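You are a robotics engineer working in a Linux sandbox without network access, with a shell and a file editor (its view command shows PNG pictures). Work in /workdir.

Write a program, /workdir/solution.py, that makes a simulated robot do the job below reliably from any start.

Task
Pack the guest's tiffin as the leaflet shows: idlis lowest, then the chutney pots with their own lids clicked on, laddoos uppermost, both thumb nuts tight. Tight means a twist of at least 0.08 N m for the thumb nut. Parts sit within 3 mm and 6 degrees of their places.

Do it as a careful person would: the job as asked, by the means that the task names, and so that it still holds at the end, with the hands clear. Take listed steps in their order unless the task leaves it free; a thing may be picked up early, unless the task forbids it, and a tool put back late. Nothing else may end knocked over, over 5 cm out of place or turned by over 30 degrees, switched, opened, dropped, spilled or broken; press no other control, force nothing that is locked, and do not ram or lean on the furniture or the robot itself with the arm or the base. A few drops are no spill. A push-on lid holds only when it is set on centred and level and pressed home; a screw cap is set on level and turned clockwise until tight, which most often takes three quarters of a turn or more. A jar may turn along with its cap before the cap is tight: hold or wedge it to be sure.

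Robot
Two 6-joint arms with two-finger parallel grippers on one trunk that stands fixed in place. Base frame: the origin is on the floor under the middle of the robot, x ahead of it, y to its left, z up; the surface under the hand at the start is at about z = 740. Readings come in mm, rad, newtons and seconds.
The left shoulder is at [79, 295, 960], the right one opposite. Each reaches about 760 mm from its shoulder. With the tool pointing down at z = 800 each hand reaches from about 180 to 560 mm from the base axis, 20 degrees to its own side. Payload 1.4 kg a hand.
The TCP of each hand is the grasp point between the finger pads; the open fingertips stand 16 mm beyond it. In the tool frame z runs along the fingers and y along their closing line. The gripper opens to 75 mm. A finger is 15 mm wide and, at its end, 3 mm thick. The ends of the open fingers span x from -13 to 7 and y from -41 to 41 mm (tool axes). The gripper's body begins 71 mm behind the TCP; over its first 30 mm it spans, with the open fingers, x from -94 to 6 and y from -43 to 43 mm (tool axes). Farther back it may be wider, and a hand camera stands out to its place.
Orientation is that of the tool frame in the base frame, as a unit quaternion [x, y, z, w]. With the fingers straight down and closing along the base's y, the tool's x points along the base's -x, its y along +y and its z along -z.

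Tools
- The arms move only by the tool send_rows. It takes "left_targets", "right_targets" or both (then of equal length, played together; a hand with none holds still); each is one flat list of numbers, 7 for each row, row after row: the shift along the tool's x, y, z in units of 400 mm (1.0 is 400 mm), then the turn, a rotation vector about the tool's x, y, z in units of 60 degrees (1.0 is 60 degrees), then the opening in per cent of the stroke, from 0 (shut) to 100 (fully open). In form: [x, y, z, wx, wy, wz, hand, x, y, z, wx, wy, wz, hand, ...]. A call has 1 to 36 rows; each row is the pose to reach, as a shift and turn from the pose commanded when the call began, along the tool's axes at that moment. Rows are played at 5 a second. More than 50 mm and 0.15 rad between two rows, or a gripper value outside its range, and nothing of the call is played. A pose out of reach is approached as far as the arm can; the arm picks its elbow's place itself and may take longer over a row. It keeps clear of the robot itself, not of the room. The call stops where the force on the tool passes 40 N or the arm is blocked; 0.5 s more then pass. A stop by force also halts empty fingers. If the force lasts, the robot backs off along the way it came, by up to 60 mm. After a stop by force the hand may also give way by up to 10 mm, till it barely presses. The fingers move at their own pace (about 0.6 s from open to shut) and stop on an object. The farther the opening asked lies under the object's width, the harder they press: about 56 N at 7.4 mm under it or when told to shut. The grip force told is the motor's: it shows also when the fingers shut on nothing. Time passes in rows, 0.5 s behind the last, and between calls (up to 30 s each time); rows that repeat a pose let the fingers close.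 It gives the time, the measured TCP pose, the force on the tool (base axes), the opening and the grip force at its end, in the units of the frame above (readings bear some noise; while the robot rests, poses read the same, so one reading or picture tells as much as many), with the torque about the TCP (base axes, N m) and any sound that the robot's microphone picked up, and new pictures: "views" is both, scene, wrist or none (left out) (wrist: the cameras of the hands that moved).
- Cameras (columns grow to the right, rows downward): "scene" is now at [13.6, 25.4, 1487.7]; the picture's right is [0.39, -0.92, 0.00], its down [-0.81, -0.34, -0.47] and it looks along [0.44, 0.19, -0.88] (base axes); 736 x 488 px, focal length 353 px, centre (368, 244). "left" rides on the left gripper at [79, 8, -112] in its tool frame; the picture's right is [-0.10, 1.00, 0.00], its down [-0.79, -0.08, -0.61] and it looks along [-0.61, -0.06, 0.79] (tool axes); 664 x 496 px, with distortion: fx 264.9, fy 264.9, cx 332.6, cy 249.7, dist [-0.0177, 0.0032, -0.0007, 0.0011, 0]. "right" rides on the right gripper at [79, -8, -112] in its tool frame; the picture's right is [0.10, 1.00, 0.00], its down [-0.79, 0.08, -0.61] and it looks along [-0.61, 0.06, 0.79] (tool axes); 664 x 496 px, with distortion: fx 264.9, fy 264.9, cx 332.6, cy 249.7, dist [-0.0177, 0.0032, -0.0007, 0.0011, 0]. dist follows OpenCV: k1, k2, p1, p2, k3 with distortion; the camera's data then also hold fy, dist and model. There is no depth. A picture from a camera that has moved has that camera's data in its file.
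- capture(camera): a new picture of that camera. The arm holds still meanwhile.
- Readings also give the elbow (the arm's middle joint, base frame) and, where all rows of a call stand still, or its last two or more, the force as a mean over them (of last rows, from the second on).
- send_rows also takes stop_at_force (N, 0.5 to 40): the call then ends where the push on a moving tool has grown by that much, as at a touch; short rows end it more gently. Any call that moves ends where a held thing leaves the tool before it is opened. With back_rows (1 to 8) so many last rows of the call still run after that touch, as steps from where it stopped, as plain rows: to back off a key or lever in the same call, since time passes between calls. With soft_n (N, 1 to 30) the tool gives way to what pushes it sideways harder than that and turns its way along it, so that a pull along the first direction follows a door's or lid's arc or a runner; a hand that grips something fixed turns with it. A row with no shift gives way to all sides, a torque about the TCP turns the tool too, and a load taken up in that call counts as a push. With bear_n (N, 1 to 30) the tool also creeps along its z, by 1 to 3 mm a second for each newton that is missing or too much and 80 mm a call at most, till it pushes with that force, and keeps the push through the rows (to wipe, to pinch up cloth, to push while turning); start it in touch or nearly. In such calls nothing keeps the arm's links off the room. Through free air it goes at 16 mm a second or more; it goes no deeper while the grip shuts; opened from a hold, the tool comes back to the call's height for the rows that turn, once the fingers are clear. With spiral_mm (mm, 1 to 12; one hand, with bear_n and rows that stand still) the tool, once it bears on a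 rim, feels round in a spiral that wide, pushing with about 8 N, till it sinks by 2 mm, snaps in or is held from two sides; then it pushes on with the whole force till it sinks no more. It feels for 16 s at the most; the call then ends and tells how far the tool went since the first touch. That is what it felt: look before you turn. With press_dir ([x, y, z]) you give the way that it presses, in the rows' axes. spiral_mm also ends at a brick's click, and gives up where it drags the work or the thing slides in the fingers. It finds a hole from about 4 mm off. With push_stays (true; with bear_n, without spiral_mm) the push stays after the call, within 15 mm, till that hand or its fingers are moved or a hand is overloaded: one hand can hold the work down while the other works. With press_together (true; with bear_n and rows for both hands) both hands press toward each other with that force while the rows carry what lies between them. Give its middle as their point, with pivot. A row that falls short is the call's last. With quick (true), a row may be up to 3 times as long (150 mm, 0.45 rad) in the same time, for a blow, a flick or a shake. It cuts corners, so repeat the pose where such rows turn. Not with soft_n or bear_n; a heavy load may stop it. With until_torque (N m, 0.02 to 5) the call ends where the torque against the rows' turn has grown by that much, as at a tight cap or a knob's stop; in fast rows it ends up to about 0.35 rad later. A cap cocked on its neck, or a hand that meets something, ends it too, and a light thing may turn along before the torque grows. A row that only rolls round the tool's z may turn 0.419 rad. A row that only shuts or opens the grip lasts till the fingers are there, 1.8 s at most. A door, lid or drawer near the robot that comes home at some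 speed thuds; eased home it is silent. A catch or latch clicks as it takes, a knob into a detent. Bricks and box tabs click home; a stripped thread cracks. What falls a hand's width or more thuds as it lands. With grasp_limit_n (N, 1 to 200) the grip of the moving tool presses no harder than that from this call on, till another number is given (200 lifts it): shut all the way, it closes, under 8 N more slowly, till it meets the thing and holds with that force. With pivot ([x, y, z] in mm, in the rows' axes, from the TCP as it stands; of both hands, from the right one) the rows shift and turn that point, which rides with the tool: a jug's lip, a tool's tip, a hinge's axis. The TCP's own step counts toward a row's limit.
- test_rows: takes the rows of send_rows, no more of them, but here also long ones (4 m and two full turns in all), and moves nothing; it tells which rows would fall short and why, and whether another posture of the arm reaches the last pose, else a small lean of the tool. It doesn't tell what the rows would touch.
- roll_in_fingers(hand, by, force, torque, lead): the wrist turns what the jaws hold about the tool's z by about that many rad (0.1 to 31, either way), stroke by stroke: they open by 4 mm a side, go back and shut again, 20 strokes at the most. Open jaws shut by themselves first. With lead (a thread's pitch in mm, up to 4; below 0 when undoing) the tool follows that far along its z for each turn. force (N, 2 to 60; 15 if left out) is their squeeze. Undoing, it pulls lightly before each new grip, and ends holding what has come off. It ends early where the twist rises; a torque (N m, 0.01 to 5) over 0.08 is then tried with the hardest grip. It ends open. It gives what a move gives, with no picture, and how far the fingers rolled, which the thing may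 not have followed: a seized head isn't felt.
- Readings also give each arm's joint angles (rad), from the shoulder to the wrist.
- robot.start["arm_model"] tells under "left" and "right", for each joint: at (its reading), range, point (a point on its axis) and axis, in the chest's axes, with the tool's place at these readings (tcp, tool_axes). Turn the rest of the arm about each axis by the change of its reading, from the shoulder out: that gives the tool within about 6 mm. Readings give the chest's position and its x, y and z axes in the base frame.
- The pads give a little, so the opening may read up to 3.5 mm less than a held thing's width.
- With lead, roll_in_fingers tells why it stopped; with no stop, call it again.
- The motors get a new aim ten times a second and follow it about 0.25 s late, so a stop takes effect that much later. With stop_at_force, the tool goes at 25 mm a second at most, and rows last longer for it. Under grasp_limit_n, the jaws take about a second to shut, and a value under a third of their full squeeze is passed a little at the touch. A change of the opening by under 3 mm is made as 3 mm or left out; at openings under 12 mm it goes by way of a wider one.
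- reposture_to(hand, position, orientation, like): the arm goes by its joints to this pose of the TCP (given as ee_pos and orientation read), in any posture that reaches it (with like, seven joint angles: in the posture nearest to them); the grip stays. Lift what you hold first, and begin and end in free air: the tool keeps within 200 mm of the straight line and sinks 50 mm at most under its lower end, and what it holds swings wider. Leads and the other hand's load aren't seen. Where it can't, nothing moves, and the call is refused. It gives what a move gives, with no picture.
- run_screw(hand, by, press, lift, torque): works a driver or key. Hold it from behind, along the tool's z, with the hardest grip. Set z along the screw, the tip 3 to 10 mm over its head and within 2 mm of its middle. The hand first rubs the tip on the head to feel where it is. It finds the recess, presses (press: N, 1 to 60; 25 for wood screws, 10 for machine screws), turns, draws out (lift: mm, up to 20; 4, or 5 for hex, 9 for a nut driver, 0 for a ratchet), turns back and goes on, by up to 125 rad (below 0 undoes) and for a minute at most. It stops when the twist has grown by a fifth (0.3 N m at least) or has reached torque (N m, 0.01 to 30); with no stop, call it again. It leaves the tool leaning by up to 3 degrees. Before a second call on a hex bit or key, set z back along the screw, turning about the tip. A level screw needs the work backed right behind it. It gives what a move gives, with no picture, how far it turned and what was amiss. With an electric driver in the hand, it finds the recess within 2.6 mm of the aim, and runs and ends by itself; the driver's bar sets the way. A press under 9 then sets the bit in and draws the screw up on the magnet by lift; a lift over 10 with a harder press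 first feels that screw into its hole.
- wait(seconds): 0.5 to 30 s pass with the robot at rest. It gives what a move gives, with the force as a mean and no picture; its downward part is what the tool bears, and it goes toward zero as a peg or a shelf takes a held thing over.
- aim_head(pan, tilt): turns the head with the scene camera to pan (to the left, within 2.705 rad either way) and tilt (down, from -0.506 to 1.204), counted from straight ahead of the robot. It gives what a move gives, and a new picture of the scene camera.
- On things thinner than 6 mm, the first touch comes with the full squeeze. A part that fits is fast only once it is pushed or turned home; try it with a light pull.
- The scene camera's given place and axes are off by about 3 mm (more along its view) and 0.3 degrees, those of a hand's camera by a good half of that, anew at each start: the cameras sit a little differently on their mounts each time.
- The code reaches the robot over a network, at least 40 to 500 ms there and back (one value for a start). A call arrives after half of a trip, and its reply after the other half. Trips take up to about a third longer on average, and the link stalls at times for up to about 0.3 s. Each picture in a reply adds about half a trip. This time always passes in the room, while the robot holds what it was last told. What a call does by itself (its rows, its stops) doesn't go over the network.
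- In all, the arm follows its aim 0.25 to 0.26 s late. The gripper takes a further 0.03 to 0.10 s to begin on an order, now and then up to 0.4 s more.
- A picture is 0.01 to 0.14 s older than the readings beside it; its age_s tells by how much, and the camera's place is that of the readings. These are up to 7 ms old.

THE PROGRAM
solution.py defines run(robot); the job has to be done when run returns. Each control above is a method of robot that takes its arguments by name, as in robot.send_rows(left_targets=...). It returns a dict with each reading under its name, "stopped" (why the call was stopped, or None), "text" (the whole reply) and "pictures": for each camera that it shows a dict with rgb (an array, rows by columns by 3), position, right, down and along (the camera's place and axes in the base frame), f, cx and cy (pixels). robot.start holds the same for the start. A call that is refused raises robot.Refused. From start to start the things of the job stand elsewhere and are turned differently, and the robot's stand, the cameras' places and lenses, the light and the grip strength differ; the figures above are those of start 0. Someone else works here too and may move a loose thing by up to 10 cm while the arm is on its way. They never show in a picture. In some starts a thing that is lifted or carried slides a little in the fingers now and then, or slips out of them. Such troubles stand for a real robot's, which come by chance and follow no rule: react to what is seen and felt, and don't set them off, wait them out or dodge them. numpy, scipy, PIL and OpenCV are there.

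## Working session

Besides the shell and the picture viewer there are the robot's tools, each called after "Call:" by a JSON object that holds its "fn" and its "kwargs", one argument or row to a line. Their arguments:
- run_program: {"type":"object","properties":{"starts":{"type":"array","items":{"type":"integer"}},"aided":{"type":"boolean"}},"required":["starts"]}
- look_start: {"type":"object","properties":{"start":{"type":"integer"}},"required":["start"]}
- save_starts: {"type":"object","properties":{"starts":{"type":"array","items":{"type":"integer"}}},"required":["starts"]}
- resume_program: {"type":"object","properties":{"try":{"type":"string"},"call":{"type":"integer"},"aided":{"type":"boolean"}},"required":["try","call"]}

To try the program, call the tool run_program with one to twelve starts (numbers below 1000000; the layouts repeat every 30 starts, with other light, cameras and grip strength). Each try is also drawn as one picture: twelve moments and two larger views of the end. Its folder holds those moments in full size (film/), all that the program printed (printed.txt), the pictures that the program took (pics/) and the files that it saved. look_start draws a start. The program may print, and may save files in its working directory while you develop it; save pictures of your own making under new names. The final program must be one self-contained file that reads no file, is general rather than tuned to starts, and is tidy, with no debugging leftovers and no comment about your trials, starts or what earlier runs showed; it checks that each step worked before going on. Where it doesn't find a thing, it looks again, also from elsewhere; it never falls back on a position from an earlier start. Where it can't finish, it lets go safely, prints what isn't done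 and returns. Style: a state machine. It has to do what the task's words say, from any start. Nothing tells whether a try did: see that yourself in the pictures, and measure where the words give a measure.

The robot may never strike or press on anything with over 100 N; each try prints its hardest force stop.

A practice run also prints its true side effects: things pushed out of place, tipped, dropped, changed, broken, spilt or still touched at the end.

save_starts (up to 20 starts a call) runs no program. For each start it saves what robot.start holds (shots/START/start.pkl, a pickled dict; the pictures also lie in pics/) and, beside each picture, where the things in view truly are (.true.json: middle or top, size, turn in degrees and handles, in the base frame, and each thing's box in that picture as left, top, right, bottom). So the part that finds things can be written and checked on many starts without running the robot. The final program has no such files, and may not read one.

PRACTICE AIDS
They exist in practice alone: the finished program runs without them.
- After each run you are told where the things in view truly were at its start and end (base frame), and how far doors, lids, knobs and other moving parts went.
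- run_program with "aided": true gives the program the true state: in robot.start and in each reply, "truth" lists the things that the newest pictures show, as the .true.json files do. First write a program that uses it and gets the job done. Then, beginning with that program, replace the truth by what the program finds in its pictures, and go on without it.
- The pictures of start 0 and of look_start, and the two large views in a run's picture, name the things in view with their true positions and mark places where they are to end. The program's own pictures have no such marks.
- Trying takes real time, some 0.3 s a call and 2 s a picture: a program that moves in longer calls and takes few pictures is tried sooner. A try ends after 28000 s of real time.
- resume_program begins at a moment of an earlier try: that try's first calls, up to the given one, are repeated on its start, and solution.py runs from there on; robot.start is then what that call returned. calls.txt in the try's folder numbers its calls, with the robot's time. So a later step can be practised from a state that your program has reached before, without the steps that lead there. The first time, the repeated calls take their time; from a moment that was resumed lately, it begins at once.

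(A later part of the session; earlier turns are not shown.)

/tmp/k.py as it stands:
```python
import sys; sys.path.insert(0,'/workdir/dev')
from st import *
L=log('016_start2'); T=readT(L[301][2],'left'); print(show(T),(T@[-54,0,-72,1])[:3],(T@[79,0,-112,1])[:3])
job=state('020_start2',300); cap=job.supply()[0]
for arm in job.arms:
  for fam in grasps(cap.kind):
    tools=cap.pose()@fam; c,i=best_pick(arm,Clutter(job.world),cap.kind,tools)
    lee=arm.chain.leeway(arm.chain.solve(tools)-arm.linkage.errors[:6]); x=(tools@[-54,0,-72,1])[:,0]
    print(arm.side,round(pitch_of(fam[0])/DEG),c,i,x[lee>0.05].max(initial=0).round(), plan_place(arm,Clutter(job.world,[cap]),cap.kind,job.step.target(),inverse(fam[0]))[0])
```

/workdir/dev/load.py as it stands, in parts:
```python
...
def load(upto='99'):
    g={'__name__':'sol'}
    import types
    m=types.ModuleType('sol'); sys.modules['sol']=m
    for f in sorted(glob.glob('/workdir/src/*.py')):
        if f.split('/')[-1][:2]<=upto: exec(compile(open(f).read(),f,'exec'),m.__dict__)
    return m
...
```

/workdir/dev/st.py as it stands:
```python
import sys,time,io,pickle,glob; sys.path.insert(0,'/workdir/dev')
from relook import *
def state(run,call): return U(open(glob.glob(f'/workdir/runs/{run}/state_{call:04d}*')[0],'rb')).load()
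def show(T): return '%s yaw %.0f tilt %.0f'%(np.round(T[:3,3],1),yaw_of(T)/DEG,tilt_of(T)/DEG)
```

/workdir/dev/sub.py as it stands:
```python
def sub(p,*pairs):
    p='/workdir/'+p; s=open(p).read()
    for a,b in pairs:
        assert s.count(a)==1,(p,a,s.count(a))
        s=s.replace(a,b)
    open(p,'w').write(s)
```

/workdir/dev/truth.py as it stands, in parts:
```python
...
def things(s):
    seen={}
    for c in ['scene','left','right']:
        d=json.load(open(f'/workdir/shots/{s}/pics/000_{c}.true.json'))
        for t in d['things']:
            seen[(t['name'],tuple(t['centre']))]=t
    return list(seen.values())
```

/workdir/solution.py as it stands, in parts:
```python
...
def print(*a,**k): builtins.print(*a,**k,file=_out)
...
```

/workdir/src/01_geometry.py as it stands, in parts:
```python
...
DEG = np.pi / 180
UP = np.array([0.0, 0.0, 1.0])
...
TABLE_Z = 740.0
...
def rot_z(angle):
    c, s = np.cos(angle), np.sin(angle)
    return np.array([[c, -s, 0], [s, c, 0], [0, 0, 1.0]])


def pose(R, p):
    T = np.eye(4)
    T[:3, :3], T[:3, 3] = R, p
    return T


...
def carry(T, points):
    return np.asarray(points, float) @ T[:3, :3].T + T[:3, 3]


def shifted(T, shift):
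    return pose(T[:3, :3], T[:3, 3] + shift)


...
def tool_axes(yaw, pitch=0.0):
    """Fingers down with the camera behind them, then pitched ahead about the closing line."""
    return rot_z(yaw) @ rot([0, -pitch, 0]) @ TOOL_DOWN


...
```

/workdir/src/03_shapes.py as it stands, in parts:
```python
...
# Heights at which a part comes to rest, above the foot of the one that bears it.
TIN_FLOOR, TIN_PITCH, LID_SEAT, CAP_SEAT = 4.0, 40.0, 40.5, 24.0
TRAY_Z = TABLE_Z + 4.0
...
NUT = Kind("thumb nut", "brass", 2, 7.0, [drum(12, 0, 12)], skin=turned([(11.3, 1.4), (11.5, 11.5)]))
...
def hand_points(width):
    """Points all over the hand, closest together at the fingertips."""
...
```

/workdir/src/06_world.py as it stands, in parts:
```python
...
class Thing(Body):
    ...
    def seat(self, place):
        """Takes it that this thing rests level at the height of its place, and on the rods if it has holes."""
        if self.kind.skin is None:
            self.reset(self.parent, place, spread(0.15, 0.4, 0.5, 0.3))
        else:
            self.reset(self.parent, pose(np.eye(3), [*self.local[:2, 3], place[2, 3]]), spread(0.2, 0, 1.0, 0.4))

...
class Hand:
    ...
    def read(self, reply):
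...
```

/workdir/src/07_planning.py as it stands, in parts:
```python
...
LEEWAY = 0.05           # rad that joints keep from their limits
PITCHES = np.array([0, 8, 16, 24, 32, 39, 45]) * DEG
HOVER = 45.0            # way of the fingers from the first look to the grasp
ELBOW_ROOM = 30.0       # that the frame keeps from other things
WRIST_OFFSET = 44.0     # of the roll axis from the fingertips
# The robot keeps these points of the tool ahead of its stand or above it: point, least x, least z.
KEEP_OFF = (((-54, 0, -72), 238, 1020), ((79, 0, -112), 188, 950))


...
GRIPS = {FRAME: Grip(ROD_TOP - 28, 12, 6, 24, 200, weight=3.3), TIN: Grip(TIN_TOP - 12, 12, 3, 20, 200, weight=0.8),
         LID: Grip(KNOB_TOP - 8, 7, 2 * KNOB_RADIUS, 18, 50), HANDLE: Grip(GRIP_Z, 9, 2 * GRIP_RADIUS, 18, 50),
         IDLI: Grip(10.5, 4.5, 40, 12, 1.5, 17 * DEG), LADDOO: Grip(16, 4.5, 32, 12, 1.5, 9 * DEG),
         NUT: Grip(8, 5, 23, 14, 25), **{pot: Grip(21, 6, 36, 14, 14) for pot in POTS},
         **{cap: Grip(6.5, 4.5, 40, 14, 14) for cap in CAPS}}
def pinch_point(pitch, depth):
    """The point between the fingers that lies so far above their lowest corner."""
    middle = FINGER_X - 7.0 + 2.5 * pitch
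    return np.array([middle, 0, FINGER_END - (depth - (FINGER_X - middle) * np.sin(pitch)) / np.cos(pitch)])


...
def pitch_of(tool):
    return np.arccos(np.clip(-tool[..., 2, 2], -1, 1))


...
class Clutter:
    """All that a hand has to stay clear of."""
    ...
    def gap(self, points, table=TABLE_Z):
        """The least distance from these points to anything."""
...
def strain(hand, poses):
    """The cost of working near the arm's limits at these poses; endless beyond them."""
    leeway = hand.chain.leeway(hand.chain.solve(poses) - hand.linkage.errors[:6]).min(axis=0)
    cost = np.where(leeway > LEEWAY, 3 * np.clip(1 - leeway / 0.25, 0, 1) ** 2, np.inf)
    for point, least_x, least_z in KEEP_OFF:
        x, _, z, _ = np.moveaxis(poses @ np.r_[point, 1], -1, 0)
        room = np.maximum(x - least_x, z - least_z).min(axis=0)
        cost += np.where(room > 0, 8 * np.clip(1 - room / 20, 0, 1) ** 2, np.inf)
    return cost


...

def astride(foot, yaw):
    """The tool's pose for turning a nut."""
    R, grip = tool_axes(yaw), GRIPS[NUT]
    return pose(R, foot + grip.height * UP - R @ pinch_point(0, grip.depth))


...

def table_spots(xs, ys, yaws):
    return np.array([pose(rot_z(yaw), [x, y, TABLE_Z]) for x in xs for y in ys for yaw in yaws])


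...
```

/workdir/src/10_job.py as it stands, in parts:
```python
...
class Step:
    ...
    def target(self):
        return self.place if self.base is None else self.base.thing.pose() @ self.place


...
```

```bash
cd /workdir; export OMP_NUM_THREADS=1; python3 - <<'E'
import pickle,re,numpy as np
for side,y,yaw,pitch,z,t in pickle.load(open('runs/017_start0/probe.pkl','rb')):
    if y in (0,-150) and abs(yaw)>1.6: print(side,y,round(np.degrees(yaw)),pitch,z,t[:330].replace('\n',' | '))
L=pickle.load(open('runs/016_start2/log.pkl','rb'))
for n in range(293,304): print(n,L[n][2]['left_ee_pos'],L[n][2]['left_orientation'])
E
grep -n -B2 -A22 "def probe\|test_rows" runs/017_start0/solution.py | tail -32 | cut -c1-220
```

```text
left -150 -179 0 756 left hand would fall short: row 10, 11, 12, 13, 14, 15, 16, 17, 18, 19, 20, 21, 22, 23, 24 (row 10: the arm would meet the robot's body; short by 10.0 mm and 0.0 rad; no clear posture reaches the last pose from here)
left -150 -179 24 756 left hand would fall short: row 2, 3, 4, 5, 6, 7, 8, 13, 14, 15, 16, 17, 18, 19, 20, 21, 22, 23, 24 (row 2: joint 4 at its end (1 is at the shoulder); short by 39.0 mm and 0.262 rad; no clear posture reaches the last pose from here)
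left -150 -179 45 756 left hand would fall short: row 2, 3, 4, 5, 6, 7, 8, 9, 10, 11, 12, 13, 14, 15, 16, 17, 18, 19, 20, 21, 22, 23, 24 (row 2: joint 4 at its end (1 is at the shoulder); short by 111.0 mm and 0.75 rad; no clear posture reaches the last pose from here)
left -150 -144 0 756 left hand would fall short: row 8, 9, 10, 11, 12, 13, 14, 15, 16, 17, 18, 19, 20, 21, 22, 23, 24 (row 8: the arm would meet the robot's body; short by 6.0 mm and 0.0 rad; no clear posture reaches the last pose from here)
left -150 -144 24 756 left hand would fall short: row 11, 12, 13, 14, 15, 16, 17, 18, 19, 20, 21, 22, 23, 24 (row 11: the arm would meet the robot's body; short by 11.0 mm and 0.0 rad; no clear posture reaches the last pose from here)
left -150 -144 45 756 left hand would fall short: row 14, 15, 16, 17, 18, 19, 20, 21, 22, 23, 24 (row 14: the arm would meet the robot's body; short by 13.0 mm and 0.0 rad; no clear posture reaches the last pose from here)
left -150 -109 0 756 left hand would fall short: row 2, 3, 4, 5, 10, 11, 12, 13, 14, 15, 16, 17, 18, 19, 20, 21, 22, 23, 24 (row 2: the arm can't take that pose from this posture; short by 34.0 mm and 0.14 rad; no clear posture reaches the last pose from here)
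left -150 -109 24 756 left hand would fall short: row 11, 12, 13, 14, 15, 16, 17, 18, 19, 20, 21, 22, 23, 24 (row 11: the arm would meet the robot's body; short by 4.0 mm and 0.0 rad; no clear posture reaches the last pose from here)
left -150 -109 45 756 left hand would fall short: row 13, 14, 15, 16, 17, 18, 19, 20, 21, 22, 23, 24 (row 13: the arm would meet the robot's body; short by 11.0 mm and 0.0 rad; no clear posture reaches the last pose from here)
left 0 -170 0 756 left hand would fall short: row 9, 10, 11, 12, 13, 14, 15, 16, 17, 18, 19, 20, 21, 22, 23, 24 (row 9: the arm would meet the robot's body; short by 8.0 mm and 0.0 rad; no clear posture reaches the last pose from here)
left 0 -170 24 756 left hand would fall short: row 2, 3, 4, 5, 6, 7, 8, 9, 12, 13, 14, 15, 16, 17, 18, 19, 20, 21, 22, 23, 24 (row 2: joint 6 at its end (1 is at the shoulder); short by 21.0 mm and 0.209 rad; no clear posture reaches the last pose from here)
left 0 -170 45 756 left hand would fall short: row 2, 3, 4, 5, 6, 7, 8, 9, 10, 11, 12, 13, 14, 15, 16, 17, 18, 19, 20, 21, 22, 23, 24 (row 2: joint 6 at its end (1 is at the shoulder); short by 47.0 mm and 0.454 rad; no clear posture reaches the last pose from here)
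left 0 -135 0 756 left hand would fall short: row 8, 9, 10, 11, 12, 13, 14, 15, 16, 17, 18, 19, 20, 21, 22, 23, 24 (row 8: the arm would meet the robot's body; short by 4.0 mm and 0.0 rad; no clear posture reaches the last pose from here)
left 0 -135 24 756 left hand would fall short: row 11, 12, 13, 14, 15, 16, 17, 18, 19, 20, 21, 22, 23, 24 (row 11: the arm would meet the robot's body; short by 12.0 mm and 0.0 rad; no clear posture reaches the last pose from here)
left 0 -135 45 756 left hand would fall short: row 13, 14, 15, 16, 17, 18, 19, 20, 21, 22, 23, 24 (row 13: the arm would meet the robot's body; short by 7.0 mm and 0.0 rad; no clear posture reaches the last pose from here)
left 0 -100 0 756 left hand would fall short: row 12, 13, 14, 15, 16, 17, 18, 19, 20, 21, 22, 23, 24 (row 12: the arm would meet the robot's body; short by 13.0 mm and 0.0 rad; no clear posture reaches the last pose from here)
left 0 -100 24 756 left hand would fall short: row 12, 13, 14, 15, 16, 17, 18, 19, 20, 21, 22, 23, 24 (row 12: the arm would meet the robot's body; short by 8.0 mm and 0.0 rad; no clear posture reaches the last pose from here)
left 0 -100 45 756 left hand would fall short: row 13, 14, 15, 16, 17, 18, 19, 20, 21, 22, 23, 24 (row 13: the arm would meet the robot's body; short by 10.0 mm and 0.0 rad; no clear posture reaches the last pose from here)
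293 [217.8, -61.4, 771.6] [0.898, 0.2, -0.377, 0.109]
294 [217.8, -61.3, 771.7] [0.898, 0.2, -0.377, 0.108]
295 [217.1, -62.1, 770.9] [0.896, 0.201, -0.38, 0.111]
296 [210.2, -67.6, 764.3] [0.895, 0.204, -0.379, 0.113]
297 [210.2, -67.6, 764.3] [0.895, 0.204, -0.379, 0.113]
298 [210.1, -67.6, 764.3] [0.895, 0.204, -0.379, 0.113]
299 [210.1, -67.6, 764.2] [0.895, 0.204, -0.379, 0.113]
300 [210.0, -67.6, 764.2] [0.895, 0.204, -0.379, 0.113]
301 [209.0, -66.7, 763.0] [0.895, 0.205, -0.379, 0.112]
302 [208.2, -67.0, 763.7] [0.895, 0.203, -0.381, 0.111]
303 [208.8, -68.3, 764.0] [0.895, 0.203, -0.38, 0.112]
2059-                    P=[pose(tool_axes(0,0),[380,s*300,900]),pose(R,[330,s*y,z+30])]+[pose(R,[x,s*y,z]) for x in range(320,100,-10)]
2060-                    for T in P: st=O@T; rows+=[*st[:3,3]/400,*rotvec(st[:3,:3])/(60*DEG),60]
2061:                    try: r=robot.test_rows(**{side+'_targets':[float(v) for v in rows]}); t=r['text']
2062-                    except robot.Refused as e: t='REFUSED '+str(e)
2063-                    out.append((side,s*y,yaw,pitch,z,t))
2064-        break
2065-    pickle.dump(out,open('probe.pkl','wb'))
2066-    for o in out[:6]: print(o)
```

```bash
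cd /workdir; export OMP_NUM_THREADS=1; cat > /tmp/e.py <<'E'
import sys; sys.path.insert(0,'/workdir/dev')
from sub import sub
sub('src/07_planning.py',
('''# The robot keeps these points of the tool ahead of its stand or above it: point, least x, least z.
KEEP_OFF = (((-54, 0, -72), 238, 1020), ((79, 0, -112), 188, 950))
''','''# The robot keeps the corners of the gripper's body and the camera ahead of its stand or above it.
CORNERS = np.array([[-94, 43, -62, 1], [-94, -43, -62, 1], [6, 43, -62, 1], [6, -43, -62, 1], [98, 0, -120, 1]], float)
KEEP_AHEAD, KEEP_ABOVE = 164.0, 945.0
'''),
('''    cost = np.where(leeway > LEEWAY, 3 * np.clip(1 - leeway / 0.25, 0, 1) ** 2, np.inf)
    for point, least_x, least_z in KEEP_OFF:
        x, _, z, _ = np.moveaxis(poses @ np.r_[point, 1], -1, 0)
        room = np.maximum(x - least_x, z - least_z).min(axis=0)
        cost += np.where(room > 0, 8 * np.clip(1 - room / 20, 0, 1) ** 2, np.inf)
    return cost
''','''    x, _, z, _ = np.moveaxis(poses @ CORNERS.T, -2, 0)
    room = np.maximum(x - KEEP_AHEAD, z - KEEP_ABOVE).min(axis=(0, -1))
    cost = 3 * np.clip(1 - leeway / 0.25, 0, 1) ** 2 + 15 * np.clip(1 - room / 32, 0, 1) ** 2
    return np.where((leeway > LEEWAY) & (room > 0), cost, np.inf)
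'''))
sub('src/03_shapes.py',('40.5, 24.0','40.5, 21.5'))
E
python3 /tmp/e.py; python3 /tmp/k.py; cat > /tmp/k2.py <<'E'
import sys; sys.path.insert(0,'/workdir/dev')
from st import *
import json
names=set()
for s in range(30):
    T={}
    for f in glob.glob(f'/workdir/shots/{s}/pics/*.true.json'):
        d=json.load(open(f)); d=d if isinstance(d,list) else d['things']
        for t in d: T[(t['name'],tuple(t['centre']))]=1
    print(s,sorted([(round(c[0]),round(c[1]),n[-8:]) for n,c in T if c[0]<250]),end=' | ')
E
python3 /tmp/k2.py
```

```text
[209.  -66.7 763. ] yaw 24 tilt 133 [220.64 -56.3  851.64] [329.54  -4.51 782.72]
left 0 inf None 255.0 16.288379638198784
left 8 inf None 243.0 7.42726672856551
left 16 inf None 230.0 3.3130059589054
left 24 inf None 216.0 2.084101627370674
left 32 inf None 202.0 2.0968907185416388
left 39 inf None 212.0 2.1084243275376036
left 45 13.318721333322259 21 220.0 2.1215615410123734
right 0 inf None 255.0 inf
right 8 inf None 243.0 inf
right 16 inf None 230.0 inf
right 24 inf None 216.0 inf
right 32 inf None 202.0 21.230673701217576
right 39 inf None 211.0 18.889411385118756
right 45 inf None 218.0 20.092477922317812
0 [] | 1 [] | 2 [(212, 23, 'humb nut'), (214, -203, 'tney pot'), (243, 181, 'tney pot'), (248, 378, 'ffin tin')] | 3 [] | 4 [] | 5 [(220, -104, 'humb nut'), (247, 24, 'tney pot')] | 6 [] | 7 [] | 8 [(245, 478, 'ffin tin'), (247, -12, 'tney pot')] | 9 [] | 10 [] | 11 [] | 12 [] | 13 [(230, 191, 'n handle'), (242, -100, 'humb nut')] | 14 [] | 15 [] | 16 [(219, 138, 'n handle')] | 17 [] | 18 [] | 19 [(193, 135, 'n handle')] | 20 [] | 21 [(238, 108, 'humb nut')] | 22 [] | 23 [] | 24 [(218, -242, 'tney pot'), (234, 90, 'n handle')] | 25 [(241, -175, 'tney pot')] | 26 [] | 27 [(198, 16, 'tney pot'), (235, 129, 'n handle')] |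 28 [] | 29 [] | 
```

```bash
cd /workdir; export OMP_NUM_THREADS=1; cat > /tmp/e.py <<'E'
import sys; sys.path.insert(0,'/workdir/dev')
from sub import sub
s=open('/workdir/src/07_planning.py').read()
a=s.index('def astride('); b=s.index('def table_spots(')
s=s[:a]+'''def astride(yaw, pitch):
    """The tool's pose for turning a nut whose foot is at the origin."""
    R, grip = tool_axes(yaw, pitch), GRIPS[NUT]
    return pose(R, grip.height * UP - R @ pinch_point(pitch, grip.depth))


def plan_stroke(hand, clutter, seat):
    """The longest clockwise row of such poses by which a hand can turn a nut down to its seat."""
    points, strokes = hand_points(GRIPS[NUT].width + NUT_PLAY), [[]]
    for pitch in PITCHES[:4]:
        tools = [astride(yaw, pitch) for yaw in np.arange(360, 0, -10) * DEG]
        placed = np.array([[shifted(tool, seat + height * UP) for tool in tools] for height in (0, 25)])
        clear = [cost < 2.5 and clutter.gap(carry(tool, points)) > 2.5 for tool, cost in zip(placed[0], strain(hand, placed))]
        strokes += [[tool for tool, _ in run] for free, run in itertools.groupby(zip(2 * tools, 2 * clear), lambda pair: pair[1]) if free]
    return max(strokes, key=len)


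'''+s[b:]
open('/workdir/src/07_planning.py','w').write(s)
sub('src/07_planning.py',
('PITCHES = np.array([0, 8, 16, 24, 32, 39, 45]) * DEG','PITCHES = np.array([0, 8, 16, 24, 32, 39, 45, 51]) * DEG'),
('WRIST_OFFSET = 44.0 ','NUT_PLAY = 9            # by which the fingers open between two strokes\nWRIST_OFFSET = 44.0 '),
('''CORNERS = np.array([[-94, 43, -62, 1], [-94, -43, -62, 1], [6, 43, -62, 1], [6, -43, -62, 1], [98, 0, -120, 1]], float)
''','''CORNERS = np.array([[x, y, -62, 1] for x in (-94, 6) for y in (-43, 43)] + [[98, 0, -120, 1], [98, 0, -94, 1]], float)
'''),
('''    room = np.maximum(x - KEEP_AHEAD, z - KEEP_ABOVE).min(axis=(0, -1))
''','''    room = np.minimum(np.maximum(x - KEEP_AHEAD, z - KEEP_ABOVE), 4 * (z - TABLE_Z - 7)).min(axis=(0, -1))
'''))
E
python3 /tmp/e.py; cat > /tmp/k3.py <<'E'
import sys; sys.path.insert(0,'/workdir/dev')
from st import *
job=state('018_start21',273); w=job.world; fr=job.frame
for t in list(w.things):
    if t.loose and t is not fr: w.things.remove(t)
for x,y in ((330,0),(370,0),(410,0),(330,80),(370,80),(370,160),(440,60)):
  o=''
  for yaw in range(0,180,30):
    fr.local=pose(rot_z(yaw*DEG),[x,y,740]); c=Clutter(w); r=[]
    for st in job.steps[-2:]:
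        S=[plan_stroke(a,c,st.target()[:3,3]) for a in job.arms]; s=max(S,key=len)
        r.append('%d%s%d'%(10*len(s)-10,'lr'[int(s is S[1])],pitch_of(s[0])/DEG+.5) if s else '-')
    o+=' %d:%s'%(yaw,'/'.join(r))
  print(x,y,o)
E
time python3 /tmp/k3.py
```

```text
330 0  0:120l8/100l0 30:120r8/130l0 60:130l0/120r24 90:160l24/150r24 120:120l24/130r0 150:130r0/160r0
370 0  0:80l16/100l0 30:80l8/120r24 60:110l24/180r24 90:150l24/150r24 120:190l24/130r0 150:130r0/110r8
410 0  0:60l24/150l24 30:70r24/190r24 60:90l24/180r24 90:130l24/140r24 120:170l24/100r24 150:190l24/70l24
330 80  0:190l0/100l0 30:170l0/130l0 60:140l0/160l0 90:140l24/180l0 120:110l24/210l0 150:80l24/220l0
370 80  0:120l8/90l0 30:170l0/120l0 60:140l0/180r24 90:140l24/140r24 120:170l24/120l8 150:120l24/120l8
370 160  0:200l0/80l0 30:180l0/110l0 60:150l0/140l0 90:130l24/170l0 120:160l24/200l0 150:120l24/220l0
440 60  0:70l24/160l24 30:60l16/170r24 60:90l24/160r24 90:130l24/120r24 120:170l24/70l24 150:200l24/80l24
real	0m10.500s
user	0m10.274s
sys	0m0.127s
```

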